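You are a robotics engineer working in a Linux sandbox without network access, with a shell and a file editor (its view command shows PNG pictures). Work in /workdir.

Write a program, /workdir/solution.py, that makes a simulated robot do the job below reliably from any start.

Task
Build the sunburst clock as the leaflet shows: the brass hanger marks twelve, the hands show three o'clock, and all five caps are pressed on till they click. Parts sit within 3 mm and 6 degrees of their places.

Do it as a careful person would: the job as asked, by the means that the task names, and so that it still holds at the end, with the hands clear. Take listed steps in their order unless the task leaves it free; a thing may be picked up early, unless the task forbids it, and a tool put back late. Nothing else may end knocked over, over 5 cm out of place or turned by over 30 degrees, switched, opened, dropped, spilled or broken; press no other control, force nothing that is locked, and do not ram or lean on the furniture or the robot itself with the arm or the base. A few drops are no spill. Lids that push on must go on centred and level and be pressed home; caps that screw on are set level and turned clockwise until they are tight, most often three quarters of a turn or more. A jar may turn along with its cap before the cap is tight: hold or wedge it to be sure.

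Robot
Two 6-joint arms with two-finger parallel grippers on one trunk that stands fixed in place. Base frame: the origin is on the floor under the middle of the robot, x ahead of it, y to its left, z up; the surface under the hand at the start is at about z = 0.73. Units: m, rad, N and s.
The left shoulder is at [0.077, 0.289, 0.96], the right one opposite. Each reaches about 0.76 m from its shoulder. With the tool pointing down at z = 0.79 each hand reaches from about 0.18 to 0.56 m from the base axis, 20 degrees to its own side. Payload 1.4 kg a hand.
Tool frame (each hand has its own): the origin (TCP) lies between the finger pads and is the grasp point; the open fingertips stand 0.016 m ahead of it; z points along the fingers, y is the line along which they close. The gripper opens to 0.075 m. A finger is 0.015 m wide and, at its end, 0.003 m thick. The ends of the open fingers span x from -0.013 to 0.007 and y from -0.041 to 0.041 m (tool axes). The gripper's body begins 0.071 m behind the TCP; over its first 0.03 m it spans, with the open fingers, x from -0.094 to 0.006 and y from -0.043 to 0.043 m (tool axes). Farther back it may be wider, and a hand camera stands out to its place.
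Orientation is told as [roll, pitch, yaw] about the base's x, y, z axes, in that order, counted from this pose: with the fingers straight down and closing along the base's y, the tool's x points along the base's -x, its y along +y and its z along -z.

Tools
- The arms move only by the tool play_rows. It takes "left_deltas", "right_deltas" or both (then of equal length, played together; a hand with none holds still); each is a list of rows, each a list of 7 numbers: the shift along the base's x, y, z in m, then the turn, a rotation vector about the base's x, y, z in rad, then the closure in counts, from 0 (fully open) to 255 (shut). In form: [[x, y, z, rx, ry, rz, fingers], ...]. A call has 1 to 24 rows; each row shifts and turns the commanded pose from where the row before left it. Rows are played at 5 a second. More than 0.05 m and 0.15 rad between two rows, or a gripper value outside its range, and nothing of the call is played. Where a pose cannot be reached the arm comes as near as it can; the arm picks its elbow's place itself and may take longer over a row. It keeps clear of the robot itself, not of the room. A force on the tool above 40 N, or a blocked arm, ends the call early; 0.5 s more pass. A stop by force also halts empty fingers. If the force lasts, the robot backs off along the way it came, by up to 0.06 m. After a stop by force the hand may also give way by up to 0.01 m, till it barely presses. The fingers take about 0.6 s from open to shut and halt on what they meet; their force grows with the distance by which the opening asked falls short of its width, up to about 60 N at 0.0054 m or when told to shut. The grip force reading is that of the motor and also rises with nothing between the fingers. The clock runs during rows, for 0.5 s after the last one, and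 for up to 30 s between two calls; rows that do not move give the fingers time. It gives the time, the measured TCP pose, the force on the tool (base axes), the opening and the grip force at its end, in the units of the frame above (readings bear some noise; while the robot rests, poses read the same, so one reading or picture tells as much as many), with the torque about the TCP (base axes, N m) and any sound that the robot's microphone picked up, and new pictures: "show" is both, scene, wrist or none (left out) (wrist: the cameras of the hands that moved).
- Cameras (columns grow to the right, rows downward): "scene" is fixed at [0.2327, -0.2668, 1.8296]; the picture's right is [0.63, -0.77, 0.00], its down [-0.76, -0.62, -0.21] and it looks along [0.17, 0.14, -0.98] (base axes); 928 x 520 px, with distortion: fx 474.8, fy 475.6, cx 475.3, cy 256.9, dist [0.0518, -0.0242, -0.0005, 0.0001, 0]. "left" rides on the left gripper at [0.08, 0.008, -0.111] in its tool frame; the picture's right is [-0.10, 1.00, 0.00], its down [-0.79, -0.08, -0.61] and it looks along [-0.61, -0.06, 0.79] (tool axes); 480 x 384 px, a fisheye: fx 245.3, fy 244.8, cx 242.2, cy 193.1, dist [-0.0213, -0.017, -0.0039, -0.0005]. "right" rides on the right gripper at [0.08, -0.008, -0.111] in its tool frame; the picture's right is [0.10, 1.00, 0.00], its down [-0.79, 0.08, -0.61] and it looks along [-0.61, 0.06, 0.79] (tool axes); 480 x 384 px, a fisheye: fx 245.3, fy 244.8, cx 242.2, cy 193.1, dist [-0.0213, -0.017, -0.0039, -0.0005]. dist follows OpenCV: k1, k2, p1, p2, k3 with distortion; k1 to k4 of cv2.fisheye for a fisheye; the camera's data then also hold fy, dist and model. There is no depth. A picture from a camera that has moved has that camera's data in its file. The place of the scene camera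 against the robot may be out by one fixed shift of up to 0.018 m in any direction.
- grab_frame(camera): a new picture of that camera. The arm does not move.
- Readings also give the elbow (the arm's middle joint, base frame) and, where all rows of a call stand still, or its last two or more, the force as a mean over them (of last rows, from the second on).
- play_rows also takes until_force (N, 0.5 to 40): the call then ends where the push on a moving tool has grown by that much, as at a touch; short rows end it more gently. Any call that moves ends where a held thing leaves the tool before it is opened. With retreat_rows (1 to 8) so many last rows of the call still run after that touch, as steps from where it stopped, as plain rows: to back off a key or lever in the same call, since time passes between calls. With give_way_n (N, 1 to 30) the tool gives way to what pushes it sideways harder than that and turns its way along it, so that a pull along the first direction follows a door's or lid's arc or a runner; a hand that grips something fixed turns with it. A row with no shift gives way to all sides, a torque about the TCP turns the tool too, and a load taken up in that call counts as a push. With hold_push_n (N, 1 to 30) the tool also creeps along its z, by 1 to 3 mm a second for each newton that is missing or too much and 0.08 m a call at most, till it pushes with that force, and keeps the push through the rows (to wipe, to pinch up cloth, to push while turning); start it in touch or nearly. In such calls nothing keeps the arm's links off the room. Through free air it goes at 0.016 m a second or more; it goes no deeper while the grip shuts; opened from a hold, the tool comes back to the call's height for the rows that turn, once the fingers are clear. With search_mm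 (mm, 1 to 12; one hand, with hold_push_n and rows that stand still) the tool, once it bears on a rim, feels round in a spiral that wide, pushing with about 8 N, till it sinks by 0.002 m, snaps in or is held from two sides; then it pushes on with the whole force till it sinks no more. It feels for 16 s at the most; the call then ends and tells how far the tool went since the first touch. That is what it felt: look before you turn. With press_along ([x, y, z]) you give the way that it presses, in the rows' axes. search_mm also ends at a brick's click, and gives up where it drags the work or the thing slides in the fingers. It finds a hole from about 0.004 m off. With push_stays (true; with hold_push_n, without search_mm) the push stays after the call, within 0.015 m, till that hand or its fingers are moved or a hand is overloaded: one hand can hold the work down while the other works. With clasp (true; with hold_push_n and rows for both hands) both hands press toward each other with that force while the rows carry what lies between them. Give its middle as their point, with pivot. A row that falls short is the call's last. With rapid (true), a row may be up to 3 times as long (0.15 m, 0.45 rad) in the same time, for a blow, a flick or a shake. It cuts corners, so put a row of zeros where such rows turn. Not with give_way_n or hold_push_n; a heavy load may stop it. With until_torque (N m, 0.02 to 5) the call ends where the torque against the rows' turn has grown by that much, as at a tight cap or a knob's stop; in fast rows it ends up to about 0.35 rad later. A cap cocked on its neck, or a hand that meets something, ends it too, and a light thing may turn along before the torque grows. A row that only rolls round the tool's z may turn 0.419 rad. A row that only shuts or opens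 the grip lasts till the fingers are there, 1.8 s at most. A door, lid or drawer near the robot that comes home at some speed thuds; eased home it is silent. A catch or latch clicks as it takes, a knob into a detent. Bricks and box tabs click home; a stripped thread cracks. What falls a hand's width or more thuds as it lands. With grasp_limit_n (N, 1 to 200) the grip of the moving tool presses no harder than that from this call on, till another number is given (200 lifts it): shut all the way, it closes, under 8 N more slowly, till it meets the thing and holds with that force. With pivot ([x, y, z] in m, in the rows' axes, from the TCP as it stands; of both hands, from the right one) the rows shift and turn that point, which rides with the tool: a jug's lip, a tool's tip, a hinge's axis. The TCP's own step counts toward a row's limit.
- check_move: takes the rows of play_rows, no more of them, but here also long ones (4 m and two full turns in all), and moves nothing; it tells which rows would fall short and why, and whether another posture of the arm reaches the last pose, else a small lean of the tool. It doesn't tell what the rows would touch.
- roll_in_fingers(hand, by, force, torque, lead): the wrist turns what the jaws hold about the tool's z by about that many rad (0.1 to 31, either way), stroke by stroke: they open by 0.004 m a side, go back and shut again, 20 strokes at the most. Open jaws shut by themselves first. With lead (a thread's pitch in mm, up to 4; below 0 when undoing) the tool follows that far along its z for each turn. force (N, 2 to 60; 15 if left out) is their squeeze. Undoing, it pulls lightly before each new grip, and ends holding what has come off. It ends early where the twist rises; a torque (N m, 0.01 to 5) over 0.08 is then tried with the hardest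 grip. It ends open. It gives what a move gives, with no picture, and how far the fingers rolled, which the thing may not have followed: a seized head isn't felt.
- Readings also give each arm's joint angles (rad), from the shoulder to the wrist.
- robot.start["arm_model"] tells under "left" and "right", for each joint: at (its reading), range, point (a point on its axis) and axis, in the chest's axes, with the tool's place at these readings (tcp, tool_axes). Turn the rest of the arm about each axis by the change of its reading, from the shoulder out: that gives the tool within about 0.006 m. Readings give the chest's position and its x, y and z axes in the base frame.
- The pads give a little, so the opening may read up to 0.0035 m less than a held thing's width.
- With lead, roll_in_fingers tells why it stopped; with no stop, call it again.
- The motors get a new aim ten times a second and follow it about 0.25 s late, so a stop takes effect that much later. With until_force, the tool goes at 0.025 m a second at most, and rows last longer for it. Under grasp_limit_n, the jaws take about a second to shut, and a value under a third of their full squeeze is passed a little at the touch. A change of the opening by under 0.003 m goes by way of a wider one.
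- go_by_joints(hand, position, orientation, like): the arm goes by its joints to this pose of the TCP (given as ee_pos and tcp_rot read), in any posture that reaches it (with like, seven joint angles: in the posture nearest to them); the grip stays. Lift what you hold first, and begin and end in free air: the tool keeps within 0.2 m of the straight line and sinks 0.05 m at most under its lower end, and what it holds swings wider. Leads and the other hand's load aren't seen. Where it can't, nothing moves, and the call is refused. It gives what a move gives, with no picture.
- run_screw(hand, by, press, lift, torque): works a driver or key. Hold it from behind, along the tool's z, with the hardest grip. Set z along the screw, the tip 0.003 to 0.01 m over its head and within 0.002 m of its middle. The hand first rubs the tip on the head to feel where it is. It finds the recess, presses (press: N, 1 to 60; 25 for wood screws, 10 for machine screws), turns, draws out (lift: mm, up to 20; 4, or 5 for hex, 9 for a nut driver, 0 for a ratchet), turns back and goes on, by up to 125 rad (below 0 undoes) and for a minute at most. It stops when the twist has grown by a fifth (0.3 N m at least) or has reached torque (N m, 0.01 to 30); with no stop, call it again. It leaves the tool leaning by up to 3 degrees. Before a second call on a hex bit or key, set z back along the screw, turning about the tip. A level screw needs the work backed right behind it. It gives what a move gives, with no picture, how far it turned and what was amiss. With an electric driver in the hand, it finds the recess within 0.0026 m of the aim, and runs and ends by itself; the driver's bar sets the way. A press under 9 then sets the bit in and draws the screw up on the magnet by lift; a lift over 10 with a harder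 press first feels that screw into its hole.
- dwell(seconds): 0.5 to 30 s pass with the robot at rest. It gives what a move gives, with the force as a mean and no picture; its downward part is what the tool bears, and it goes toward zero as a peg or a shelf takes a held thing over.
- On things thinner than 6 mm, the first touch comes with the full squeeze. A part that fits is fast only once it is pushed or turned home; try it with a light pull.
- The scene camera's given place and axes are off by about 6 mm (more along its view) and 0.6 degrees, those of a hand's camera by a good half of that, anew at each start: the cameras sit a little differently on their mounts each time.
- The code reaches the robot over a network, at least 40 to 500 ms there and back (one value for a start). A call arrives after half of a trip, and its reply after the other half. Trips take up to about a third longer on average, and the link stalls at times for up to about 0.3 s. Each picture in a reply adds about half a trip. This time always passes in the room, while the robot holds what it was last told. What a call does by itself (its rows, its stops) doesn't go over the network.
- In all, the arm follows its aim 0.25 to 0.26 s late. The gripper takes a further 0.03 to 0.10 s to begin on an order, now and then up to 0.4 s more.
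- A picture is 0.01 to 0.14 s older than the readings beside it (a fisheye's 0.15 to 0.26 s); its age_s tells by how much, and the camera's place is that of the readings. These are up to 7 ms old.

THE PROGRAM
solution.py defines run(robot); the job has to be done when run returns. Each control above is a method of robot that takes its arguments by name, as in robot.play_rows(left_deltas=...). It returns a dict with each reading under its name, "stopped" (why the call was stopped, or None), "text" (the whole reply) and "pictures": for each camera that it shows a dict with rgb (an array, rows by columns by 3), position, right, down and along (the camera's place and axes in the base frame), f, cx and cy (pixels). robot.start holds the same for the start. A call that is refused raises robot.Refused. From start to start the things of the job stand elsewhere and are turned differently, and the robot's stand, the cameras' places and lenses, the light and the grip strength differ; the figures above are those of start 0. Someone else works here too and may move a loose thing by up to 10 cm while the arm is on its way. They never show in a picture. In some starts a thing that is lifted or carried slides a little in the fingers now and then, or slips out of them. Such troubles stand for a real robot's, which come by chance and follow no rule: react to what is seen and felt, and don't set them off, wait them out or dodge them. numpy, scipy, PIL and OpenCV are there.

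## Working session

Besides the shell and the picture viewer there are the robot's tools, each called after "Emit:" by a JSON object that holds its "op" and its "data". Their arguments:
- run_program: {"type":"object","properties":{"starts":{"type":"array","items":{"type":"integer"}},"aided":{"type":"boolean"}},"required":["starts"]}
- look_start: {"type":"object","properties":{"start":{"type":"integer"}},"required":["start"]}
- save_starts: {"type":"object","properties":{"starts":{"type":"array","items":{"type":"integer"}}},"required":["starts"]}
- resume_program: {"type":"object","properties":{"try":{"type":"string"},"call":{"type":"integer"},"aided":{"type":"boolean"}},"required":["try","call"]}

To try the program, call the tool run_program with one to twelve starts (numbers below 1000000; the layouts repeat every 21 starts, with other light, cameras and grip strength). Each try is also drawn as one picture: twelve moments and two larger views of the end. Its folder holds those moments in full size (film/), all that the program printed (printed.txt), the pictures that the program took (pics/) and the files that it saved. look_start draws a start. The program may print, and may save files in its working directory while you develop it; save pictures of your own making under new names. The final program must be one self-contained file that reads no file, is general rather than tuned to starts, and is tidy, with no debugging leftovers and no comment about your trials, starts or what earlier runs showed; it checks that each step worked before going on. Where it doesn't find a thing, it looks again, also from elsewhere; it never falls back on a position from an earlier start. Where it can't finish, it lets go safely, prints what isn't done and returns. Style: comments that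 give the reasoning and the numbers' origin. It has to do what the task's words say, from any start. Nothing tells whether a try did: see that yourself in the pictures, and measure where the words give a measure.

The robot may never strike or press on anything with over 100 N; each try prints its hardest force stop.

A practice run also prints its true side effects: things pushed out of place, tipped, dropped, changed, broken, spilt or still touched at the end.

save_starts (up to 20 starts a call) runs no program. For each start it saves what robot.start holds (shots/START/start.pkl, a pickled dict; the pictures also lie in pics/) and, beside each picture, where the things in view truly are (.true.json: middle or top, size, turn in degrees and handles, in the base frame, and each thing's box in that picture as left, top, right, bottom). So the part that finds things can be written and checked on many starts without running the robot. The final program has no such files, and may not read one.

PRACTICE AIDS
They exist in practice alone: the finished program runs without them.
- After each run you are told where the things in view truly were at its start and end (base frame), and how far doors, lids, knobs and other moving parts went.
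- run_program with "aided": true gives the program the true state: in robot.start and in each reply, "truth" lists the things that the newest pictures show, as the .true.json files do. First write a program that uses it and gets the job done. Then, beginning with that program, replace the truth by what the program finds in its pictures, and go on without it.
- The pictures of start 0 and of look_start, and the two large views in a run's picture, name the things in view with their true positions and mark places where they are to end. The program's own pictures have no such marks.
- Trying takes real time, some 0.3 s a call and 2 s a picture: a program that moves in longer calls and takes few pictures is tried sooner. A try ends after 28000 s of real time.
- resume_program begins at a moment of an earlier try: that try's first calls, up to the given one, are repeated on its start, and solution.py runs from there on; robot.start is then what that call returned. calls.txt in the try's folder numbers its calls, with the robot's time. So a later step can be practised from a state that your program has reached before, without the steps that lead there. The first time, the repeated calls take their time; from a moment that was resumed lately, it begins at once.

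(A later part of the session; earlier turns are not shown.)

```bash
cd /workdir; cat src/30_shapes.py src/35_models.py src/40_vision.py
```

```text
# ---------------------------------------------------------------- shapes

def unit(v):
    return v / np.maximum(norm(v), 1e-12)[..., None]


def circle(radius, count):
    angle = np.arange(count) * 2 * np.pi / count
    return radius * np.stack([np.cos(angle), np.sin(angle)], -1)


def at_height(outline, z):
    return np.c_[outline, np.full(len(outline), z)]


class Shape:
    """Points along the edges that a camera sees of a thing, and the convex solids that it fills.

    An edge row holds the point, the edge's direction, the normals of its two faces, and its kind:
    1 for a ridge, -1 for a groove, 0 where the surface is smooth and only shows as an outline.
    """

    def __init__(self, edges, solids):
        self.edges, self.solids = edges, solids
        self.planes = [np.unique(ConvexHull(solid).equations.round(7), axis=0) for solid in solids]

    def __add__(self, other):
        return Shape(np.vstack([self.edges, other.edges]), self.solids + other.solids)

    def moved(self, T):
        turned = (self.edges[:, 3:12].reshape(-1, 3) @ T[:3, :3].T).reshape(-1, 9)
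        edges = np.c_[apply(T, self.edges[:, :3]), turned, self.edges[:, 12]]
        return Shape(edges, [apply(T, solid) for solid in self.solids])

    def top(self, points):
        """Height of the solids' top over points in the plane; -1 beside them."""
        result = np.full(len(points), -1.0)
        for planes in self.planes:
            up = planes[:, 2] > 0
            z = -(points @ planes[:, :2].T + planes[:, 3]) / np.where(up, planes[:, 2], planes[:, 2] - 1e-9)
            top = z[:, up].min(1)
            result = np.where(top >= z[:, ~up].max(1), np.maximum(top, result), result)
        return result

    def hides(self, eye, points):
        """Which points lie behind a solid as seen from the eye; the last 1 mm of each ray is left out."""
        hidden = np.zeros(len(points), bool)
        rays = points - eye
        end = 1 - MM / norm(rays)
        for planes in self.planes:
            rate = rays @ planes[:, :3].T + 1e-12
            crossing = -(planes[:, :3] @ eye + planes[:, 3]) / rate
            enter = np.where(rate < 0, crossing, 0).max(1)
            hidden |= enter < np.minimum(np.where(rate > 0, crossing, 1).min(1), end)
        return hidden


def loft(rings, spacing, solid=True):
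    """The surface through rings of points (each anticlockwise, the lowest first), closed at both ends."""
    rings = np.array(rings, float)
    middles = np.broadcast_to(rings.mean(1, keepdims=True), rings.shape)
    grid = np.concatenate([middles[:1], rings, middles[-1:]])
    after = np.roll(grid, -1, 1)
    normal = unit(np.cross(after[1:] - grid[:-1], grid[1:] - after[:-1]))
    start = np.concatenate([rings, rings[:-1]]).reshape(-1, 3)
    end = np.concatenate([after[1:-1], rings[1:]]).reshape(-1, 3)
    right = np.concatenate([normal[:-1], normal[1:-1]]).reshape(-1, 3)
    left = np.concatenate([normal[1:], np.roll(normal[1:-1], 1, 1)]).reshape(-1, 3)
    along = unit(end - start)
    kind = np.sign((np.cross(left, right) * along).sum(1)) * ((left * right).sum(1) < 0.6)
    count = np.maximum(1, np.round(norm(end - start) / spacing)).astype(int)
    edge = np.repeat(np.arange(len(count)), count)
    part = np.concatenate([(np.arange(n) + 0.5) / n for n in count])[:, None]
    points = start[edge] + part * (end - start)[edge]
    return Shape(np.c_[points, along[edge], left[edge], right[edge], kind[edge]], [rings.reshape(-1, 3)] * solid)


def prism(outline, bottom, top, spacing=3 * MM):
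    return loft([at_height(outline, bottom), at_height(outline, top)], spacing)


def lathe(profile, count, spacing=2 * MM, solid=True):
    """A turned part; the profile lists radius and height in mm."""
    return loft([at_height(circle(r * MM / np.cos(np.pi / count), count), z * MM) for r, z in profile], spacing, solid)


def bore(radius, top):
    """The upper edge of a hole (mm)."""
    edges = lathe([(radius + 1, top), (radius, top), (radius, top - 5)], 12, solid=False).edges
    return Shape(edges[(edges[:, 12] == 1) & (edges[:, 2] > (top - 0.1) * MM)
                       & (norm(edges[:, :2]) < (radius + 0.5) * MM)], [])


# ---------------------------------------------------------------- the kit and the gripper
# Sizes were measured from pictures. Heights on the base count from the top of the board that it stands on;
# the frame of a part has its origin at the part's underside.

TABLE = 0.730
BOARD_TOP = TABLE + 9 * MM
BOARD_LOW, BOARD_HIGH = np.array([-137.7, -399.5]) * MM, np.array([160.8, 399.5]) * MM  # corners, from the base's middle
BASE_RADIUS = 111.7 * MM
FLOOR, RIM_TOP, SHORT_PIN, TALL_PIN, ARBOR_TOP = np.array([21.0, 26.8, 27.3, 40.3, 68.4]) * MM
PIN_CIRCLE = 80 * MM
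WEDGE_TIP, WEDGE_END, WEDGE_GAP, WEDGE_THICK = np.array([16.6, 99.6, 0.33, 13.05]) * MM


def rectangle(low, high):
    return np.array([low, (high[0], low[1]), high, (low[0], high[1])])


def hour_frame(hour):
    """In the base's frame x points to twelve, and the hours run clockwise."""
    return rz(-hour * np.pi / 6)


def wedge_half_width(radius):
    return radius * np.tan(np.pi / 12) - WEDGE_GAP


def wedge_shape():
    """A twelfth of the dial along x, with its origin at the pin hole."""
    arc = np.linspace(-1, 1, 9) * (np.pi / 12 - WEDGE_GAP / WEDGE_END)
    tip = wedge_half_width(WEDGE_TIP)
    outline = np.vstack([(WEDGE_TIP, -tip), WEDGE_END * np.c_[np.cos(arc), np.sin(arc)], (WEDGE_TIP, tip)])
    return prism(outline - (PIN_CIRCLE, 0), 0, WEDGE_THICK)


def hand_shape(widest, half_width, tip):
    """A clock hand along x (sizes in mm): the hub, and the blade and the tail at the hub's foot."""
    blade = prism(np.array([(10.4, -3.3), (widest, -half_width), (tip, 0), (widest, half_width), (10.4, 3.3)]) * MM, 0, 2 * MM)
    tail = prism(np.array([(-26, -6), (-10.4, -3.8), (-10.4, 3.8), (-26, 6)]) * MM, 0, 2 * MM)
    return lathe([(11, 0), (11, 9)], 24) + bore(3.1, 9) + blade + tail


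def base_shape():
    rings = lathe([(111.7, 0), (111.7, 26.8), (101.1, 26.8), (101.1, 21)], 96, 8 * MM, solid=False)
    rings = Shape(rings.edges, [np.vstack([at_height(circle(BASE_RADIUS, 24), z) for z in (0, FLOOR - MM)])])
    return rings + lathe([(14.7, 21), (14.7, 32.2)], 24, 4 * MM) + lathe([(2.7, 32.2), (2.7, 68.4)], 12, 3 * MM)


def pins_shape():
    pins = [lathe([(2.5, FLOOR / MM), (2.5, (SHORT_PIN if hour % 3 else TALL_PIN) / MM)], 10, 4 * MM, solid=False)
            .moved(hour_frame(hour) @ shift(PIN_CIRCLE)) for hour in range(12)]
    return sum(pins[1:], pins[0])


class Kind:
    """A kind of part in one posture. Its tint is that of its top against the board's, with the tint's spread:
    log red/green, log blue/green and log brightness. `upright` is the same part the right way up, and
    `crown` the direction in which that one's top points here."""

    def __init__(self, name, count, shape, tint, is_round=False, upright=None, crown=(0, 0, 1)):
        self.name, self.count, self.shape, self.tint, self.is_round = name, count, shape, tint, is_round
        self.upright, self.crown, self.postures = upright or self, np.array(crown), []
        self.upright.postures.append(self)
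        self.corners = np.vstack(shape.solids)
        self.height = self.corners[:, 2].max()
        grid = np.mgrid[-72:73:1.5, -30:31:1.5].reshape(2, -1).T * MM
        self.footprint = grid[shape.top(grid) > 0]
        self.tops = np.c_[self.footprint, shape.top(self.footprint)]
        self.middle = np.average(self.footprint, 0, self.tops[:, 2])
        self.radius = norm(self.footprint - self.middle).max()


PADAUK = Kind("padauk wedge", 4, wedge_shape() + bore(3, WEDGE_THICK / MM), ((0.70, -0.16, -0.6), (0.1, 0.06, 0.35)))
MAPLE = Kind("maple wedge", 4, wedge_shape(), ((0.115, -0.15, 0.44), (0.03, 0.03, 0.14)))
WALNUT = Kind("walnut wedge", 4, wedge_shape(), ((0.26, -0.12, -0.7), (0.05, 0.045, 0.25)))
ROSETTE = Kind("rosette", 1, lathe([(25, 1), (25, 8.2)], 48, 3 * MM) + bore(3.1, 8.2),
               ((0.45, -0.33, -0.25), (0.06, 0.06, 0.25)), is_round=True)
HOUR_HAND = Kind("hour hand", 1, hand_shape(36, 6.5, 52), ((0.06, 0.03, -0.85), (0.05, 0.06, 0.3)))
MINUTE_HAND = Kind("minute hand", 1, hand_shape(54, 4.5, 71), HOUR_HAND.tint)
CAP = Kind("cap", 5, lathe([(7.3, 0), (7.3, 8.5), (5, 10.7), (0.5, 11.8)], 20, 1.5 * MM),
           ((0.31, -0.72, -0.45), (0.09, 0.2, 0.4)), is_round=True)
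UPTURNED_CAP = Kind("upturned cap", 0, CAP.shape.moved(shift(z=CAP.height) @ ry(np.pi)) + bore(3, CAP.height / MM),
                    CAP.tint, is_round=True, upright=CAP, crown=(0, 0, -1))
LYING_CAP = Kind("lying cap", 0, CAP.shape.moved(shift(-CAP.height / 2, 0, 7.3 * MM) @ ry(np.pi / 2)),
                 CAP.tint, upright=CAP, crown=(1, 0, 0))
WEDGES, HANDS = [PADAUK, MAPLE, WALNUT], [HOUR_HAND, MINUTE_HAND]
KINDS = WEDGES + [ROSETTE] + HANDS + [CAP]
BLOCK = 7 * MM  # the hands are delivered on blocks of this height


def board_shape():
    edges = prism(rectangle(BOARD_LOW, BOARD_HIGH), TABLE - BOARD_TOP, 0, 10 * MM).edges
    return Shape(edges[edges[:, 2] > -MM], [])


# A finger in the tool's frame, in mm: z, front edge x, inner face and outer face y (from the opening's edge).
FINGER = np.array([(16, -5.2, 0.15, 2.5), (4.4, -15.8, 0.15, 4.7), (-10, -28.7, 0.9, 7.2), (-22.6, -42, 2.2, 12.2),
                   (-40, -70, 2.6, 19.6), (-54, -96, 2.4, 24), (-63, -96, 2.4, 23)]) * MM
FINGER_BACK = 7 * MM
FINGER_TIP = FINGER[0, 0]


def finger_rings(width, side):
    rings = [at_height(rectangle((front, width / 2 + inner), (FINGER_BACK, width / 2 + outer)), z)
             for z, front, inner, outer in FINGER[::-1]]
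    return np.array(rings)[:, ::side] * (1, side, 1)


def fingertips_shape(width):
    """Only the outline of the fingers' ends: against the table it is sharp in any light."""
    edges = np.vstack([loft(finger_rings(width, side), 1.5 * MM).edges for side in (1, -1)])
    edges[:, 12] = 0
    return Shape(edges[edges[:, 2] > -30 * MM], [])


# ---------------------------------------------------------------- pictures

class View:
    """One picture of a hand's fisheye camera; `pose` is the best estimate of where it was taken."""

    def __init__(self, picture, q, width):
        self.lens, self.q, self.width = picture, q, width
        self.rgb = picture["rgb"]
        self.centre = np.array([picture["cx"], picture["cy"]])
        self.focal = np.array([picture["f"], picture["fy"]])
        self.pose, self.white = np.eye(4), 1
        self.free = np.ones(self.rgb.shape[:2], bool)

    def to_pixels(self, local):
        off_axis = np.hypot(local[..., 0], local[..., 1]) + 1e-12
        angle = np.arctan2(off_axis, local[..., 2])
        bent = np.minimum(angle, 1.3)
        bent = angle * np.polyval(np.r_[self.lens["dist"][::-1], 1], bent * bent)
        return self.centre + self.focal * local[..., :2] * (bent / off_axis)[..., None]

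    def project(self, points):
        return self.to_pixels((points - self.pose[:3, 3]) @ self.pose[:3, :3])

    def rays(self, pixels):
        """Directions in the camera's own frame."""
        plane = (pixels - self.centre) / self.focal
        angle = bent = norm(plane) + 1e-12
        for _ in range(6):
            angle = bent / np.polyval(np.r_[self.lens["dist"][::-1], 1], angle * angle)
        return np.c_[plane * (np.sin(angle) / bent)[:, None], np.cos(angle)]

    def mask_gripper(self, mount):
        """Leaves out the gripper, the picture's frame and the dark corners outside the lens circle."""
        rows, columns = self.rgb.shape[:2]
        free = np.zeros((rows, columns), np.uint8)
        cv2.circle(free, tuple(self.centre.astype(int).tolist()), int(1.03 * self.focal[0]), 1, -1)
        free[[0, -1]] = free[:, [0, -1]] = 0
        rings = [finger_rings(self.width, side) for side in (1, -1)]
        pieces = [finger[i:i + 2] for finger in rings for i in range(len(FINGER) - 1)]
        half = self.width / 2 + FINGER[-1, 3]
        pieces += [prism(rectangle((-0.045, -half), (FINGER_BACK, half)), -0.068, -0.058).solids[0],
                   prism(rectangle((-0.09, -0.047), (FINGER_BACK, 0.047)), -0.16, -0.068).solids[0]]
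        for piece in pieces:
            corners = piece.reshape(-1, 3)
            corners = np.vstack([corners, (corners + np.roll(corners, 1, 0)) / 2])
            pixels = self.to_pixels(apply(inverse(mount), corners))
            cv2.fillConvexPoly(free, cv2.convexHull(pixels.round().astype(np.int32)), 0)
        self.free = cv2.erode(free, np.ones((5, 5))) > 0

    def shows(self, pixels):
        column, row = np.moveaxis(np.clip(pixels.round().astype(int), 0, np.array(self.free.shape[::-1]) - 1), -1, 0)
        return self.free[row, column]

    def colours(self, pixels):
        where = np.atleast_3d(pixels.T).T.astype(np.float32) if pixels.ndim == 2 else pixels.astype(np.float32)
        found = cv2.remap(self.rgb, where, None, cv2.INTER_CUBIC, borderMode=cv2.BORDER_REPLICATE)
        return found.reshape(pixels.shape[:-1] + (3,)).astype(np.float32)

    def outline(self, shape, pose, blockers=()):
        """Visible edge points of a shape at a pose: in space, in the picture, and the picture's normal there."""
        edges = shape.edges
        sight = apply(inverse(pose), self.pose[:3, 3]) - edges[:, :3]
        one, two = (sight * edges[:, 6:9]).sum(1) > 0, (sight * edges[:, 9:12]).sum(1) > 0
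        edges = edges[np.choose(edges[:, 12].astype(int) + 1, [one & two, one != two, one | two])]
        points = apply(pose, edges[:, :3])
        pixels = self.project(points)
        along = self.project(points + 1e-4 * edges[:, 3:6] @ pose[:3, :3].T) - pixels
        # An edge that runs nearly along the line of sight has no direction in the picture.
        keep = self.shows(pixels) & (norm(along) * norm(points - self.pose[:3, 3]) > 0.25e-4 * self.focal[0])
        for other, place in blockers:
            back = inverse(place)
            keep[keep] = ~other.hides(apply(back, self.pose[:3, 3]), apply(back, points[keep]))
        return points[keep], pixels[keep], unit(along[keep])[:, ::-1] * (1, -1)

    def steps(self, pixels, normals, reach):
        """Colour steps across each edge point within `reach` pixels: their offsets, and weights from 0 to 1."""
        offsets = np.arange(-reach - 1.5, reach + 1.51, 0.5)
        line = pixels[:, None] + offsets[:, None] * normals[:, None]
        sideways = normals[:, None, ::-1] * (1, -1)
        profile = sum(self.colours(line + k * sideways) for k in (-1, 0, 1)) / 3
        step = norm(profile[:, 4:] + profile[:, 3:-1] - profile[:, 1:-3] - profile[:, :-4]) / 3
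        before, here, after = step[:, :-2], step[:, 1:-1], step[:, 2:]
        peak = (here > before) & (here >= after)
        fraction = np.where(peak, (before - after) / np.minimum(2 * (before + after - 2 * here), -1e-6), 0)
        # Grain makes steps of up to some 5 grey levels a pixel; a step of 10 counts half.
        return offsets[3:-3] + 0.5 * fraction, peak * here ** 2 / (here ** 2 + 10.0 ** 2)


Fit = namedtuple("Fit", "pose covariance support count")


def spread(*sigmas):
    return np.diag(np.square(np.hstack(sigmas)))


def fit_edges(view, shape, pose, covariance, blockers=(), start=None, reach=None):
    """Moves a shape until its edges lie on colour steps, held back by a prior (pose, covariance).

    Each step near an edge point pulls with a Gaussian weight that narrows as the fit closes in, so that
    shadows and grain lose to the steps that agree with one another. The search starts as wide as the prior's
    three sigma (`reach`, in pixels), and `support` is the mean weight at its end.
    """
    prior, stiffness = pose, np.linalg.inv(covariance)
    pose = pose if start is None else start
    while True:
        points, pixels, normals = view.outline(shape, pose, blockers)
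        if len(points) < 8:
            return Fit(prior, covariance, 0.0, 0)
        moved = view.project(points + 1e-5 * np.eye(3)[:, None]) - pixels
        gradient = (moved * normals).sum(2).T * 1e5
        jacobian = np.c_[gradient, np.cross(points - pose[:3, 3], gradient)]
        reach = reach or np.clip(3 * np.sqrt((jacobian @ covariance * jacobian).sum(1).mean()), 3, 14)
        offsets, weights = view.steps(pixels, normals, np.ceil(reach))
        so_far, step = difference(pose, prior), np.zeros(6)
        for width in np.geomspace(reach / 2, max(reach / 4, 0.5), 5):
            pull = weights * np.exp(-0.5 * ((offsets - (jacobian @ step)[:, None]) / width) ** 2)
            total = pull.sum(1)
            trust = jacobian.T * (total / (total + 0.15) / (2 * width ** 2))
            information = trust @ jacobian + stiffness
            step = np.linalg.solve(information, trust @ ((pull * offsets).sum(1) / (total + 1e-9)) - stiffness @ so_far)
        pose = nudge(pose, step)
        if reach <= 2:
            return Fit(pose, np.linalg.inv(information), total.mean(), len(points))
        reach = max(0.65 * reach, 2)
```

```bash
cd /workdir; cat src/45_calibration.py src/50_world.py
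```

```text
# ---------------------------------------------------------------- calibration

class Calibration:
    """Where one hand and its camera truly are for given readings.

    The errors are a shift of the whole arm (3), an offset of each joint (6), the sag under gravity of joints two
    to five (4) and the lean of the trunk (2). A Kalman filter learns them from pictures of the board and the base.
    """

    # The readings are 2 to 6 degrees off, nearly all of it in the wrist; the usual sag was measured on the arm.
    USUAL = np.r_[0, 0, 0, 0, 0, 0.7, 0, 0, 0, 0.2, 1.45, 0.55, -1.8, 0, -0.7] * DEG
    SIGMA = np.r_[[8 * MM] * 3, np.array([0.7, 0.5, 0.4, 4, 3, 3, 0.4, 0.3, 0.3, 0.5, 0.15, 0.5]) * DEG]
    # What the calibration leaves over from one posture to the next.
    PLAY = spread([0.8 * MM] * 3, [0.07 * DEG] * 3, [0.2 * DEG] * 3, [0] * 6)

    def __init__(self, chain, mount):
        self.chain, self.mount = chain, mount
        # With the tool straight ahead the fingertips are only millimetres off, whatever the offsets are.
        ahead = chain.joints(shift(*chain.root + (0.35, 0, 0)) @ DOWN)
        basis = np.eye(15)
        basis[:3, 3:] = -difference(self.tool(ahead, 1e-6 * basis[3:]), chain.pose(ahead))[:, :3].T * 1e6
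        self.usual, self.basis = basis @ self.USUAL, basis * self.SIGMA
        self.errors, self.covariance = self.usual, self.basis @ self.basis.T

    def offsets(self, q, errors):
        """Each joint sags by its lever to the gripper's weight, counted from the lever of a middling posture."""
        pitches = np.cumsum(q[..., 1:4], -1)
        levers = np.cumsum((np.sin(pitches) * (self.chain.links + (0, 0, 0.08)))[..., ::-1], -1)[..., ::-1]
        loads = np.concatenate([levers / (0.4, 0.3, 0.15) - (1, 1, 0), -np.cos(pitches[..., 2:]) * np.sin(q[..., 4:5])], -1)
        return errors[..., 3:9] + (loads * errors[..., 9:13]) @ np.eye(6)[1:5]

    def footing(self, errors):
        return shift(*(errors[..., :3] + self.chain.root).T) @ rx(errors[..., 13]) @ ry(errors[..., 14]) \
            @ shift(*-self.chain.root)

    def tool(self, q, errors=None):
        errors = self.errors if errors is None else errors
        return self.footing(errors) @ self.chain.pose(q + self.offsets(q, errors))

    def joints(self, T):
        """The readings at which the tool truly has the pose T."""
        q = true = self.chain.joints(inverse(self.footing(self.errors)) @ T)
        for _ in range(3):
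            q = true - self.offsets(q, self.errors)
        return q

    def predict(self, view):
        view.pose = self.tool(view.q) @ self.mount

    def learn_mount(self, views):
        """The fingers are in every picture, and their outline places the camera against them."""
        covariance = spread([4 * MM] * 3, [0.25 * DEG] * 3)
        found = []
        for view in views:
            view.pose, view.free[:] = self.mount, True
            found.append(fit_edges(view, fingertips_shape(view.width), np.eye(4), covariance))
        steps = np.array([difference(fit.pose, np.eye(4)) for fit in found])
        self.mount = inverse(nudge(np.eye(4), np.median(steps, 0))) @ self.mount
        for view in views:
            view.mask_gripper(self.mount)

    def learn(self, view, shape, place, blockers=()):
        """Fits a shape that stands at a known place; corrects the view's pose by it and updates the errors."""
        self.predict(view)
        seems = self.tool(view.q) @ inverse(self.tool(view.q, self.errors + 1e-6 * np.eye(15))) @ place
        jacobian = difference(seems, place).T * 1e6
        expected = jacobian @ (self.covariance + self.PLAY) @ jacobian.T
        fit = fit_edges(view, shape, place, expected, blockers)
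        step = difference(fit.pose, place)
        # A weak or very surprising fit has caught the wrong edges (30 is far out for chi-square with 6 degrees).
        if fit.support < 0.38 or step @ np.linalg.solve(expected, step) > 30:
            return None
        gain = self.covariance @ jacobian.T @ np.linalg.inv(expected)
        self.errors = self.errors + gain @ step
        self.covariance = self.covariance - gain @ (expected - fit.covariance) @ gain.T
        view.pose = place @ inverse(fit.pose) @ view.pose
        return fit


def chroma(rgb):
    """Log ratios red/green and blue/green; they change little with the brightness."""
    level = np.log(np.asarray(rgb, np.float32) + 4)
    return level[..., [0, 2]] - level[..., 1:2]


def hit_level(origins, rays, z):
    return origins + rays * ((z - origins[..., 2]) / np.minimum(rays[..., 2], -0.05))[..., None]


def board_depth(points):
    """How far points of the base's frame lie inside the board's edge (below 0 outside)."""
    return np.minimum(points[..., :2] - BOARD_LOW, BOARD_HIGH - points[..., :2]).min(-1)


def rough_calibration(calibration, views, board=None):
    """Brings an arm to within a few pixels by colour alone: the board is the one blue thing on a wooden table.

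    Without a board's pose given, it is found and returned; the arm's own shift in x and y then counts as none.
    """
    pixels = np.mgrid[6:views[0].rgb.shape[1]:10, 6:views[0].rgb.shape[0]:10].reshape(2, -1).T.astype(float)
    index, rays, colours = [], [], []
    for i, view in enumerate(views):
        calibration.predict(view)
        seen = pixels[view.shows(pixels)]
        points = hit_level(view.pose[:3, 3], view.rays(seen) @ view.pose[:3, :3].T, BOARD_TOP)
        seen = seen[norm(points - view.pose[:3, 3]) < 0.5]
        index += [i] * len(seen)
        rays.append(view.rays(seen))
        colours.append(cv2.blur(view.rgb, (5, 5))[seen[:, 1].astype(int), seen[:, 0].astype(int)])
    rays, colours, q = np.vstack(rays), np.vstack(colours), np.array([view.q for view in views])
    redness = chroma(colours) @ (1, -1)
    lit = colours[:, 1] > 70
    # Wood is some 0.4 redder than the board, and the leaflet's paper some 0.15.
    blue = lit & (redness < np.percentile(redness[lit], 12) + 0.11)

    def ground(errors):
        cameras = (calibration.tool(q, errors) @ calibration.mount)[index]
        return hit_level(cameras[:, :3, 3], np.einsum("nij,nj->ni", cameras[:, :3, :3], rays), BOARD_TOP)

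    def misfit(points, place, scale):
        local = apply(inverse(place), points)
        inside = np.minimum(board_depth(local), norm(local[:, :2]) - BASE_RADIUS - 0.004)
        # Parts lie on the board, so a pixel that isn't blue there says less.
        wrong = np.maximum(0, np.where(blue, -inside, inside))
        return np.where(blue, 1, 0.7) * np.tanh(wrong / scale)

    free = [0, 1, 2, 6, 7, 8]
    if board is None:
        points = ground(calibration.errors)[::4]
        middle = np.median(ground(calibration.errors)[blue], 0)
        places = [shift(middle[0] + x, middle[1] + y, BOARD_TOP) @ rz(turn) for x in np.arange(-0.09, 0.1, 0.03)
                  for y in np.arange(-0.21, 0.22, 0.03) for turn in np.arange(-30, 31, 15) * DEG]
        depths = (board_depth(apply(inverse(place), points)) for place in places)
        scores = [((depth > 0) & (norm(points[:, :2] - place[:2, 3]) > BASE_RADIUS)) @ (blue[::4] - 0.5)
                  for depth, place in zip(depths, places)]
        board, free = places[np.argmax(scores)], free[2:]

    def unpack(x):
        errors = calibration.usual + calibration.basis[:, free] @ x[:len(free)]
        return errors, board @ (shift(*x[4:6] * 0.05) @ rz(x[6] * 0.1) if len(x) > 6 else np.eye(4))

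    x = np.zeros(6 if len(free) == 6 else 7)
    for scale in (0.04, 0.015, 0.006):
        x = least_squares(lambda x: np.r_[misfit(ground(unpack(x)[0]), unpack(x)[1], scale), 0.5 * x], x,
                          ftol=1e-3, diff_step=None, max_nfev=15).x
    calibration.errors, board = unpack(x)
    return board


# ---------------------------------------------------------------- the table top as a map

CELL = 2 * MM
MAP_CORNER = np.array([0.12, -0.88])
MAP = np.stack(np.mgrid[:380, :660], -1) * CELL + MAP_CORNER  # the middle of each cell


def cells(points):
    index = np.clip(((points[..., :2] - MAP_CORNER) / CELL + 0.5).astype(int), 0, np.array(MAP.shape[:2]) - 1)
    return index[..., 0], index[..., 1]


def window(points, margin):
    """The part of the map round some points."""
    low, high = cells(points.min(0) - margin), cells(points.max(0) + margin)
    return slice(low[0], high[0] + 1), slice(low[1], high[1] + 1)


def disc(radius):
    return cv2.getStructuringElement(cv2.MORPH_ELLIPSE, (2 * round(radius / CELL) + 1,) * 2)


def paint(heights, shape, pose):
    """Raises a map of heights to the top of a shape."""
    area = window(apply(pose, np.vstack(shape.solids)), CELL)
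    top = shape.moved(pose).top(MAP[area].reshape(-1, 2))
    heights[area] = np.maximum(heights[area], top.reshape(heights[area].shape))


def resting_poses(kind, pose, heights):
    """How a part can lie near a place: on the facet of the ground's hull that is under its middle.

    Close to a step the middle may be on either side, so the facets 8 mm round it count as well.
    """
    level = shift(*pose[:2, 3]) @ rz(heading(pose))
    ground = np.c_[kind.footprint, heights[cells(apply(level, at_height(kind.footprint, 0)))]]
    planes = ConvexHull(np.vstack([ground, np.r_[kind.middle, 0]])).equations
    planes = planes[planes[:, 2] > 0.5]
    poses = []
    for point in kind.middle + np.vstack([(0, 0), circle(min(8 * MM, kind.radius / 3), 6)]) if len(planes) else []:
        z = -(planes[:, :2] @ point + planes[:, 3]) / planes[:, 2]
        normal, along = planes[z.argmin(), :3], np.cross((0, 1, 0), planes[z.argmin(), :3])
        tilted = shift(*point, z.min())
        tilted[:3, :3] = np.c_[unit(along), np.cross(normal, unit(along)), normal]
        tilted = level @ tilted @ shift(*-point)
        if all(norm(tilted[:3, 2] - other[:3, 2]) > 3 * DEG for other in poses):
            poses.append(tilted)
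    return poses


# ---------------------------------------------------------------- finding things

# Tints and their spread, as those of the kinds; shadows spread the brightness.
SURROUNDINGS = {"board": ((0, 0, -0.1), (0.035, 0.03, 0.3)), "table": ((0.17, -0.19, 0.08), (0.03, 0.035, 0.2)),
                "base": ((0.24, -0.30, 0), (0.04, 0.05, 0.3)), "paper": ((0.06, -0.03, 0.2), (0.035, 0.04, 0.2)),
                "gleam": ((0.2, -0.75, 0.1), (0.05, 0.12, 0.25))}


def likeness(colours):
    """For colours relative to the board's, the probability of each kind's tint and of each of the surroundings."""
    level = np.log(np.maximum(colours, 0) + 0.03).astype(np.float32)
    tint = np.stack([level[..., 0] - level[..., 1], level[..., 2] - level[..., 1], level[..., 1] - 0.03])
    density = {}
    for name, (mean, sigma) in {**SURROUNDINGS, **{kind: kind.tint for kind in KINDS if kind is not MINUTE_HAND}}.items():
        distance = sum(((part - m) / s) ** 2 for part, m, s in zip(tint, mean, sigma))
        density[name] = (1 + distance / 6) ** -4.5 * float(1e-4 / np.prod(sigma))
    total = sum(density.values()) + 2e-4
    density[MINUTE_HAND] = density[HOUR_HAND]
    density[CAP] = density[CAP] + density.pop("gleam")
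    return {name: value / total for name, value in density.items()}


def mosaic(views, heights):
    """The colours on a surface as seen from above, each cell mostly from the view that is nearest and steepest."""
    colours, total = np.zeros(MAP.shape[:2] + (3,), np.float32), np.full(MAP.shape[:2], 1e-9, np.float32)
    for view in views:
        area = window(view.pose[None, :3, 3], 0.42)
        points = np.dstack([MAP[area], heights[area]])
        sight, pixels = view.pose[:3, 3] - points, view.project(points)
        steepness = sight[..., 2] / norm(sight)
        weight = view.shows(pixels) * (steepness > 0.45) * steepness ** 8 / norm(sight) ** 4
        colours[area] += weight[..., None] * view.colours(pixels) / view.white
        total[area] += weight
    return colours / total[..., None], total > 1e-6


def match_outline(kind, share, allowed, least=0.27):
    """Level poses at which a map of a kind's likeness is high inside the kind's outline and low just outside."""
    hints = (cv2.blur(share, (3, 3) if kind.radius < 0.02 else (5, 5)) > least) & allowed
    count, labels = cv2.connectedComponents(cv2.dilate(hints.astype(np.uint8), disc(8 * MM)))
    half = int(kind.radius / CELL) + 5
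    turns = [0.0] if kind.is_round else np.arange(0, 360, 10) * DEG
    templates = []
    for turn in turns:
        inside = np.zeros((2 * half + 1,) * 2, np.float32)
        inside[tuple(((kind.footprint - kind.middle) @ rz(turn)[:2, :2].T / CELL + half).round().astype(int).T)] = 1
        ring = cv2.dilate(inside, disc(8 * MM)) - cv2.dilate(inside, disc(2 * MM))
        templates.append(inside / inside.sum() - ring / ring.sum())
    found = []
    for label in range(1, count):
        blob = labels == label
        if (hints & blob).sum() * CELL ** 2 < 0.2 * len(kind.footprint) * (1.5 * MM) ** 2:
            continue
        area = window(MAP[blob], kind.radius / 2)
        scores = np.array([cv2.filter2D(share[area], -1, template, borderType=cv2.BORDER_REPLICATE)
                           for template in templates]) * (blob & allowed)[area]
        while scores.max() > least:
            turn, i, j = np.unravel_index(scores.argmax(), scores.shape)
            found.append((scores.max(), shift(*MAP[area][i, j]) @ rz(turns[turn]) @ shift(*-kind.middle)))
            scores[:, norm(MAP[area] - MAP[area][i, j]) < max(0.55 * kind.radius, 11 * MM)] = 0
    return found


def outline_of(mask, smallest):
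    """The convex hull of the largest patch of a mask, once everything thinner than `smallest` is gone."""
    opened = cv2.morphologyEx(mask.astype(np.uint8), cv2.MORPH_OPEN, disc(smallest / 2))
    count, labels, sizes, _ = cv2.connectedComponentsWithStats(cv2.dilate(opened, disc(smallest)))
    hull = np.zeros(mask.shape, np.uint8)
    if count > 1:
        patch = (labels == 1 + sizes[1:, cv2.CC_STAT_AREA].argmax()) * opened
        cv2.fillConvexPoly(hull, cv2.convexHull(cv2.findNonZero(patch)), 1)
    return hull > 0


# The upturned cap's model has faint inner edges, so it scores lower where it is right; a lying one is rare.
POSTURE_BONUS = {CAP: 0.13, UPTURNED_CAP: 0.19, LYING_CAP: 0.0}


class Part:
    def __init__(self, kind, pose, quality=1.0):
        self.kind, self.pose, self.quality = kind, pose, quality
        self.fitted, self.moves, self.tried = False, 0, []

    @property
    def middle(self):
        return apply(self.pose, np.r_[self.kind.middle, self.kind.height / 2])

    def overlap(self, other):
        """The share of this part's volume that another part claims too."""
        inner = apply(inverse(other.pose) @ self.pose, self.kind.tops[::3] * (1, 1, 0.5))
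        return ((other.kind.shape.top(inner[:, :2]) > inner[:, 2]) & (inner[:, 2] > -MM)).mean()


class World:
    """What is known of the table top: the fixed things as a map of heights, and the parts."""

    def __init__(self, board):
        self.board = self.clock = board
        self.parts = []
        local = apply(inverse(board), at_height(MAP.reshape(-1, 2), 0)).reshape(MAP.shape[:2] + (3,))
        self.board_depth, self.base_distance = board_depth(local), norm(local[..., :2])
        self.ground = np.where(self.board_depth > 0, BOARD_TOP, TABLE)
        for radius, height in ((BASE_RADIUS, RIM_TOP), (101.1 * MM, FLOOR)):
            self.ground[self.base_distance < radius] = BOARD_TOP + height
        self.fixed, self.in_play = self.ground.copy(), np.ones(MAP.shape[:2], bool)
        self.landmarks = board_shape() + base_shape()

    def white(self, views):
        """The board's colour as one camera sees it; all tints are relative to it."""
        colours, seen = mosaic(views, self.ground)
        return np.median(colours[seen & (self.board_depth > 0.01) & (self.base_distance > 0.14)], 0)

    def learn_surroundings(self, views):
        """Finds the table's outline, the leaflet, the cloth, and the hanger that marks twelve."""
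        colours, seen = mosaic(views, self.ground)
        share = {name: value * seen for name, value in likeness(colours).items()}
        table = outline_of((share["table"] + share[MAPLE] > 0.5) | (self.board_depth > 0), 0.03)
        leaflet = outline_of((share["paper"] > 0.7) & (MAP[..., 0] > self.board[0, 3] + 0.2), 0.012)
        # The cloth has the colour of brass, but is wider than any cap.
        yellow = cv2.morphologyEx((share[CAP] > 0.4).astype(np.uint8), cv2.MORPH_CLOSE, disc(2 * MM))
        cloth = cv2.morphologyEx(cv2.morphologyEx(yellow, cv2.MORPH_OPEN, disc(10 * MM)), cv2.MORPH_CLOSE, disc(0.04)) > 0
        # The leaflet leans back by 32 degrees from its foot; 1.8 is a little steeper. Cleats ring the base.
        self.fixed += np.minimum(1.8 * CELL * np.cumsum(leaflet, 0), 0.26) + 0.01 * leaflet + 0.03 * cloth
        self.fixed[(self.base_distance > BASE_RADIUS) & (self.base_distance < 0.128)] = BOARD_TOP + 0.011
        turns = np.arange(360) * DEG
        spots = at_height(circle(4 * MM, 8) + (0.122, 0), 0)
        brass = [share[CAP][cells(apply(self.board @ rz(turn), spots))].sum() for turn in turns]
        turn = turns[np.convolve(np.tile(brass, 3), np.hanning(13), "same")[360:720].argmax()]
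        # The hanger tells the hour, and the pins tell the angle.
        pins, prior = pins_shape(), spread([0.7 * MM] * 3, [0.1 * DEG] * 2, 3 * DEG)
        fits = [fit_edges(view, pins, self.board @ rz(turn), prior, [(self.landmarks, self.board)]) for view in views]
        best = sorted(fits, key=lambda fit: -fit.support * fit.count)[:5]
        self.clock = self.board @ rz(turn + np.median([heading(inverse(self.board @ rz(turn)) @ fit.pose) for fit in best]))
        self.landmarks += pins.moved(inverse(self.board) @ self.clock)
        for thing in [base_shape()] + [prism(circle(2.5 * MM, 8), FLOOR, SHORT_PIN if hour % 3 else TALL_PIN)
                                       .moved(hour_frame(hour) @ shift(PIN_CIRCLE)) for hour in range(12)]:
            paint(self.fixed, thing, self.clock)
        hanger = norm(MAP - apply(self.clock, np.array([0.123, 0, 0]))[:2]) < 0.016
        self.in_play = table & ~leaflet & ~cloth & ~hanger & (self.board_depth > -0.3)

    def heights(self, without=()):
        heights = self.fixed.copy()
        for part in self.parts:
            if part not in without:
                paint(heights, part.kind.shape, part.pose)
        return heights

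    def blockers(self, point, without=()):
        """What may hide something at a point."""
        return [(part.kind.shape, part.pose) for part in self.parts if part not in without
                and norm(part.middle - point) < 0.14] + [(self.landmarks, self.board)]

    def clearest(self, views, kind, pose):
        """The views, the best for seeing a part first."""
        def worth(view):
            outline = apply(pose, at_height(kind.footprint[::7], kind.height))
            sight = view.pose[:3, 3] - pose[:3, 3]
            return view.shows(view.project(outline)).mean() ** 3 * sight[2] / norm(sight) ** 3
        return sorted(views, key=worth, reverse=True)

    def locate(self, kind, pose, view, sigma, without=()):
        """The part of a kind that lies near a pose, with a quality from 0 to 1: its edges' support, if its tint is right."""
        ground = self.ground if self.base_distance[cells(pose[:3, 3])] > 0.16 else self.heights(without)
        blockers = self.blockers(pose[:3, 3], without)
        for sigma in (sigma, 1.5 * MM):
            prior = spread([sigma] * 2, 1.2 * MM, [1.5 * DEG] * 2, 1e-4 if kind.is_round else sigma / kind.radius)
            poses = resting_poses(kind, pose, ground)
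            poses += [shift(z=BLOCK) @ lying for lying in poses if kind in HANDS]
            fit = max((fit_edges(view, kind.shape, lying, prior, blockers) for lying in poses),
                      key=lambda fit: fit.support, default=Fit(pose, prior, 0.0, 0))
            pose = fit.pose
        return Part(kind, pose, fit.support * min(1.0, (self.tinted(kind, pose, view) or 0) / 0.5))

    def relocate(self, part, view):
        """A known part as a close view shows it. Its place is searched more widely, and a cap is tried in every posture."""
        centre = shift(*part.middle[:2], part.pose[2, 3])
        found = [self.locate(part.kind, part.pose, view, 2.5 * MM, [part])]
        if 0.15 < found[0].quality < 0.62:
            found += [self.locate(part.kind, shift(*step) @ part.pose, view, 2.5 * MM, [part]) for step in circle(5 * MM, 5)]
        best = max(found, key=lambda seen: seen.quality)
        if part.kind.upright is CAP and best.quality > 0.4:
            centre[:2, 3] = best.middle[:2]
            others = [(kind, turn) for kind in CAP.postures for turn in ([0] if kind.is_round else np.arange(8) * np.pi / 4)]
            found = [self.locate(kind, centre @ rz(turn), view, 1.5 * MM, [part]) for kind, turn in others]
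            trace("   postures", best.middle * 1e3, np.array([best.quality * 100] + [seen.quality * 100 for seen in found]))  #DBG
            best = max([best] + found, key=lambda seen: seen.quality + max(POSTURE_BONUS[seen.kind], 0.2 * (seen.kind is part.kind is LYING_CAP)))
        return best

    def forget_moved(self, view, blockers):
        """Drops the loose parts whose places are plainly empty in a view."""
        eye = view.pose[:3, 3]
        for part in [part for part in self.parts if not part.fitted]:
            sight = eye - part.middle
            if norm(sight) < 0.3 and sight[2] > 0.6 * norm(sight) and part.kind.upright is not CAP:
                share = self.tinted(part.kind, part.pose, view, 0.9)
                hidden = any(shape.hides(apply(inverse(place), eye), apply(inverse(place), part.middle[None]))[0]
                             for shape, place in blockers + self.blockers(part.middle, [part]))
                if share is not None and share < 0.15 and not hidden:
                    trace("   gone", part.kind.name, part.middle * 1e3)  #DBG
                    self.parts.remove(part)

    def tinted(self, kind, pose, view, least=0.4):
        """The share of a part's top that has the right tint, or None if too little of it is in the picture."""
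        pixels = view.project(apply(pose, kind.tops[::3]))
        shown = view.shows(pixels)
        if shown.mean() < least:
            return None
        share = likeness(view.colours(pixels[shown]) / view.white)
        # In bright light maple is as pale as table or paper.
        return (share[kind.upright] + (share["table"] + share["paper"]) * (kind is MAPLE)).mean()

    def missing(self, kind):
        return kind.count - sum(part.kind.upright is kind for part in self.parts)

    def search(self, views, least):
        """Adds the parts that aren't known yet, as far as these views show them with the least quality."""
        surface = self.ground.copy()
        for part in self.parts:
            if part.fitted:
                paint(surface, part.kind.shape, part.pose)
        colours, seen = mosaic(views, surface + 0.01)
        share = likeness(colours)
        # Maple is told from the table by being brighter than its surroundings.
        brighter = cv2.morphologyEx(np.log(np.maximum(colours[..., 2], 0.03)), cv2.MORPH_TOPHAT, disc(24 * MM))
        share[MAPLE] = (share[MAPLE] + share["table"] + share["paper"]) * np.clip(brighter / 0.25 - 0.2, 0, 1)
        # Highlights and reflections eat into a cap's brass.
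        share[CAP] = np.maximum(share[CAP], 0.7 * cv2.dilate(share[CAP], disc(2 * MM)))
        found = []
        for kind in filter(self.missing, KINDS):
            taken = np.zeros(surface.shape)
            for part in self.parts:
                if part.kind.tint is kind.tint:
                    paint(taken, part.kind.shape, part.pose)
            open_ground = seen & self.in_play & (cv2.dilate(taken, disc(2 * MM)) == 0)
            matches = match_outline(kind, share[kind].astype(np.float32), open_ground)
            for _, pose in sorted(matches, key=lambda match: -match[0])[:self.missing(kind) + 4]:
                trace("   match", kind.name, pose[:2, 3] * 1e3, _)  #DBG
                pose[2, 3] = surface[cells(pose[:3, 3])]
                parts = [self.relocate(Part(kind, pose), view) for view in self.clearest(views, kind, pose)[:2]]
                parts[0].quality = np.mean([part.quality for part in parts])
                found.append(parts[0])
        for part in sorted(found, key=lambda part: -part.quality):
            clash = max((max(part.overlap(other), other.overlap(part)) for other in self.parts
                         if norm(other.middle - part.middle) < 0.1), default=0)
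            trace("   found", part.kind.name, part.middle * 1e3, round(part.quality, 2), round(clash, 2))  #DBG
            if part.quality > least and clash < 0.3 and self.missing(part.kind.upright):
                self.parts.append(part)
```

```bash
cd /workdir; cat exp/dbg.py exp/rec.py exp/sh.py exp/tx.py; cat exp/dv.py | head -80; cat exp/mock.py
```

```text
# ---- development only
import os,sys
np.set_printoptions(precision=1,suppress=True,linewidth=200)
LOGF=open('log.txt','w') if '_start' in os.getcwd() else None
STATE={}
SC=np.r_[[1e3]*3,[1/DEG]*3]
def trace(*a):
    r=STATE.get('robot')
    if LOGF or STATE.get('loud'): print(*(['%d|%d'%(r.calls,r.clock)] if r else []),*[round(float(x),2) if isinstance(x,(float,np.floating)) else x for x in a],file=LOGF or sys.stdout,flush=True)
def snap(view,name,items=(),point=None,half=100,sc=3):
    if not LOGF: return
    im=cv2.resize(np.ascontiguousarray(view.rgb[:,:,::-1]),None,fx=sc,fy=sc,interpolation=cv2.INTER_CUBIC)
    for sh,T,bl in items:
        for u in view.outline(sh,T,bl)[1]: cv2.circle(im,tuple(np.round(((u+.5)*sc-.5)*8).astype(int).tolist()),6,(0,255,0),-1,cv2.LINE_AA,3)
    u=np.clip((view.project(np.array(point))*sc).astype(int),half*sc,[im.shape[1]-half*sc,im.shape[0]-half*sc]); h=half*sc
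    os.makedirs('s',exist_ok=True); cv2.imwrite('s/%04d_%s.jpg'%(STATE['robot'].calls,name),im[u[1]-h:u[1]+h,u[0]-h:u[0]+h])


# ---- development only: records every call and reply so that a run can be replayed offline
class Recorder:
    def __init__(self, robot):
        import pickle
        self._robot, self._file, self._dump = robot, open('log.pkl', 'wb'), pickle.dump
        self.Refused, self.start = robot.Refused, robot.start
        self.truth = robot.start.get('truth'); self.calls = 0; self.clock = 0
        self._save('start', {}, robot.start)

    def _save(self, name, kw, reply):
        if isinstance(reply, dict):
            reply = dict(reply)
            reply['pictures'] = {k: dict(p, rgb=int(p['rgb'].sum())) for k, p in (reply.get('pictures') or {}).items()}
        self._dump((name, kw, reply), self._file); self._file.flush()

    def __getattr__(self, name):
        def call(**kw):
            self.calls += 1
            try:
                reply = getattr(self._robot, name)(**kw)
            except self.Refused as e:
                self._save(name, kw, str(e)); raise
            self._save(name, kw, reply)
            self.truth = reply.get('truth') or self.truth; self.clock = reply.get('clock', self.clock)
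            return reply
        return call


_run = run


def run(robot):
    import time
    cv2.setNumThreads(1)
    try:
        STATE['robot']=Recorder(robot); _run(STATE['robot'])
    finally:
        print('cpu %.0f' % time.process_time())
import sys,cv2,numpy as np
f=sys.argv[1]; cols=int(sys.argv[2]); sc=float(sys.argv[3]); ims=[]
for n in sys.argv[4:]:
    im=cv2.imread(f'/workdir/runs/{f}/{n}.png' if f!='-' else n)
    if im is None: continue
    im=cv2.resize(im,None,fx=sc,fy=sc,interpolation=cv2.INTER_AREA); n=n[-24:]
    cv2.putText(im,n,(4,14),0,.5,(0,0,0),3); cv2.putText(im,n,(4,14),0,.5,(0,255,255),1); ims.append(im)
while len(ims)%cols: ims.append(ims[0]*0)
cv2.imwrite('/workdir/view/m.png',np.vstack([np.hstack(ims[i:i+cols]) for i in range(0,len(ims),cols)]))
import rp,sys,re,collections
L=rp.load('/workdir/runs/'+sys.argv[1],False); C=collections.OrderedDict()
for i,(n,k,r) in enumerate(L[1:],1):
    t=r if isinstance(r,str) else r['text']
    for l in t.split('\n'):
        if re.match(r'(clock|left_|right_|chest|truth)',l) or 'allow a turn' in l: continue
        C.setdefault(re.sub(r'-?[\d.]+','#',l)[:200],[]).append((i,l,isinstance(r,dict) and bool(r.get('stopped'))))
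for k,v in C.items(): print(len(v),[x[0] for x in v[:8]],v[0][2],v[0][1][:300])
import sys,os; sys.path[:0]=['/workdir','/workdir/exp']
from solution import *
import rp,pickle,time
np.set_printoptions(precision=2,suppress=True,linewidth=190)
def reading(d,side):
    r=d[side+'_tcp_rot']; return shift(*d[side+'_ee_pos'])@rz(r[2])@ry(r[1])@rx(r[0])@DOWN
def campose(p):
    u,_,vt=np.linalg.svd(np.array([p['right'],p['down'],p['along']],float).T); T=shift(*p['position']); T[:3,:3]=u@vt; return T
def draw(view,items,sc=3,mask=True,blockers=(),gamma=1):
    im=cv2.resize(np.ascontiguousarray(view.rgb[:,:,::-1]),None,fx=sc,fy=sc,interpolation=cv2.INTER_CUBIC)
    if gamma!=1: im=(255*(im/255.)**gamma).astype(np.uint8)
    if mask:
        m=cv2.resize(view.free.astype(np.uint8),None,fx=sc,fy=sc,interpolation=cv2.INTER_NEAREST)
        im[m!=cv2.erode(m,np.ones((3,3)))]=(255,0,255)
    for sh,T in items:
        for u in view.outline(sh,T,blockers)[1]: cv2.circle(im,tuple(np.round(((u+.5)*sc-.5)*8).astype(int).tolist()),7,(0,255,0),-1,cv2.LINE_AA,3)
    return im
def crop(im,view,point,half,sc):
    u=(view.project(np.array(point))*sc).astype(int); im=cv2.copyMakeBorder(im,half,half,half,half,0); u=np.clip(u,0,[im.shape[1]-2*half,im.shape[0]-2*half])
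    return im[u[1]:u[1]+2*half,u[0]:u[0]+2*half].copy()
def sheet(name,ims,cols):
    ims=list(ims)
    while len(ims)%cols: ims.append(ims[0]*0)
    cv2.imwrite('/workdir/view/'+name+'.png',np.vstack([np.hstack(ims[i:i+cols]) for i in range(0,len(ims),cols)]))
def label(im,t):
    cv2.putText(im,str(t),(4,14),0,.5,(0,0,0),3); cv2.putText(im,str(t),(4,14),0,.5,(0,255,255),1); return im
LM=board_shape()+base_shape()+pins_shape()
np.set_printoptions(precision=2,suppress=True,linewidth=190)
def views(folder,side='right',n0=6):
    L=rp.load('/workdir/runs/'+folder); st=L[0][2]
    class Rb: start=st
    R=Arm(Rb,side); cal=R.calibration; V=[]; last=st; way=np.zeros(6); prev=R.q
    for i,(n,k,r) in enumerate(L):
        if isinstance(r,str): continue
        if n=='grab_frame':
            if side not in r['pictures']: continue
            v=View(r['pictures'][side],R.q,R.width); v.i=i; v.way=way; V.append(v); v.truth=r.get('truth')
        elif side+'_ee_pos' in r: R.take(r); way=np.clip(way+(R.q-prev)/(.12*DEG),-1,1); prev=R.q
    cal.learn_mount(V[:n0])
    for v in V: v.mask_gripper(cal.mount)
    s=int(folder.split('start')[-1])%21; d={10:(0,-.1),12:(0,-.05),18:(-.05,-.1)}.get(s,(0,0)); board=shift(.463+d[0],-.19+d[1],BOARD_TOP)
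    rough_calibration(cal,V[:n0],board)
    for p in range(2):
        cal.covariance=cal.basis@cal.basis.T; F=[cal.learn(v,LM,board,[(LM,board)]) for v in V[:n0]]
    for v in V[n0:]: cal.predict(v)
    return L,R,V,board
def ortho(v,T,xr,yr,res):
    x,y=np.meshgrid(np.arange(*xr,res),np.arange(*yr,res)); P=apply(T,np.stack([x,y,0*x],-1).reshape(-1,3)*MM)
    return v.colours(v.project(P).reshape(x.shape+(2,))).clip(0,255).astype(np.uint8)[:,:,::-1].copy()
def plot(series,xr,yr,title='',size=(480,360),lines=False,gx=None,gy=None):
    im=np.full((size[1],size[0],3),255,np.uint8); cols=[(200,0,0),(0,0,220),(0,150,0),(200,0,200),(0,160,200),(90,90,90),(200,160,0),(0,0,0)]
    P=lambda x,y:(int((x-xr[0])/(xr[1]-xr[0])*size[0]),int((yr[1]-y)/(yr[1]-yr[0])*size[1]))
    for x in gx if gx is not None else np.linspace(*xr,9): cv2.line(im,P(x,yr[0]),P(x,yr[1]),(220,220,220)); cv2.putText(im,'%.3g'%x,(P(x,0)[0]+2,size[1]-4),0,.35,(0,0,0))
    for y in gy if gy is not None else np.linspace(*yr,9): cv2.line(im,P(xr[0],y),P(xr[1],y),(220,220,220)); cv2.putText(im,'%.3g'%y,(2,P(0,y)[1]-2),0,.35,(0,0,0))
    for k,(X,Y) in enumerate(series):
        pts=[P(x,y) for x,y in zip(X,np.clip(Y,*yr))]
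        for p in pts: cv2.circle(im,p,2,cols[k%8],-1)
        if lines: cv2.polylines(im,[np.array(pts)],False,cols[k%8])
    cv2.putText(im,title,(50,14),0,.5,(0,0,0)); cv2.rectangle(im,(0,0),(size[0]-1,size[1]-1),(0,0,0)); return im
from dv import *
import solution as S
WW=pickle.load(open('worlds.pkl','rb')); K={k.name:k for k in KINDS+CAP.postures}
class Rb:
    def __init__(s,start): s.start=start; s.calls=0; s.clock=0; s.cmd={a:reading(start,a) for a in('left','right')}; s.w={'left':.075,'right':.075}; s.B=None
    def reply(s):
        r=dict(s.start,stopped=None,text='click'); s.calls+=1
        for a,T in s.cmd.items():
            r[a+'_ee_pos']=T[:3,3]; r[a+'_tcp_rot']=Rotation.from_matrix((T@inverse(DOWN))[:3,:3]).as_euler('xyz'); r[a+'_width']=s.w[a]
        return r
    def go_by_joints(s,**k): return s.reply()
    def play_rows(s,**k):
        for a in s.cmd:
            for row in k.get(a+'_deltas',[]):
                s.cmd[a]=nudge(s.cmd[a],np.array(row[:6])); s.clock+=.2; s.w[a]=.075*(1-row[6]/255) if row[6]<255 else s.hold
                arm=[x for x in s.B.arms if x.side==a][0]
                if arm.chain.margin(arm.chain.joints(s.cmd[a]))<-.15: print('  !! command out of range',arm.chain.joints(s.cmd[a]))
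        s.clock+=.9; return s.reply()
Arm.STICTION=Arm.BACKLASH=np.zeros(6); Arm.STIFFNESS=Arm.STIFFNESS*1e6
class M(Builder):
    def survey(s):
        board,clock,fixed,inp,parts,cals=WW[s.n]; W=s.world=World(board); W.clock,W.fixed,W.in_play=clock,fixed.copy(),inp; W.parts=[Part(K[n],T.copy()) for n,T in parts if T[0,3]<.75 or n!='cap']
        caps=[p for p in W.parts if p.kind is CAP]; caps[0].kind=UPTURNED_CAP
        while W.missing(CAP): W.parts.append(Part(CAP,shift(.3,.2,TABLE)))
        for a in s.arms: a.calibration=cals[a.side]; a.regain_command()
        s.active=s.arms[1]
    def look(s,arm): s.robot.clock+=2
    def confirm(s,arm,part): s.robot.clock+=2; return True
    def pick(s,plan): s.robot.hold=plan.width; return Builder.pick(s,plan)
    def press(s,*a): s.robot.hold=0; return Builder.press(s,*a)
    def check_seat(s,part,goal): part.fitted=True; s.robot.clock+=2; return True
def tr(*a):
    if a[0] in ('DRAG','TROUBLE') or (a[0] in('PICK','LAY','FIT') and LOUD): print(*[round(float(x),2) if isinstance(x,(float,np.floating)) else x for x in a])
    if a[0] in('PICK','LAY','FIT','DRAG'): SEQ.append(a[0][0]+('' if a[0]!='PICK' else a[3][0]+'%.0f'%a[5]))
S.trace=tr; LOUD='-v' in sys.argv; np.set_printoptions(precision=0)
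for n in [int(a) for a in sys.argv[1:] if a!='-v']:
    SEQ=[]; t=time.process_time(); r=Rb(rp.load(f'/workdir/runs/007_start{n}')[0][2]); B=M(r); B.n=n; B.robot=r; r.B=B; B.build(); print(n,'calls',r.calls,'clock %d cpu %d'%(r.clock,time.process_time()-t),''.join(SEQ).replace('P',' '))
```

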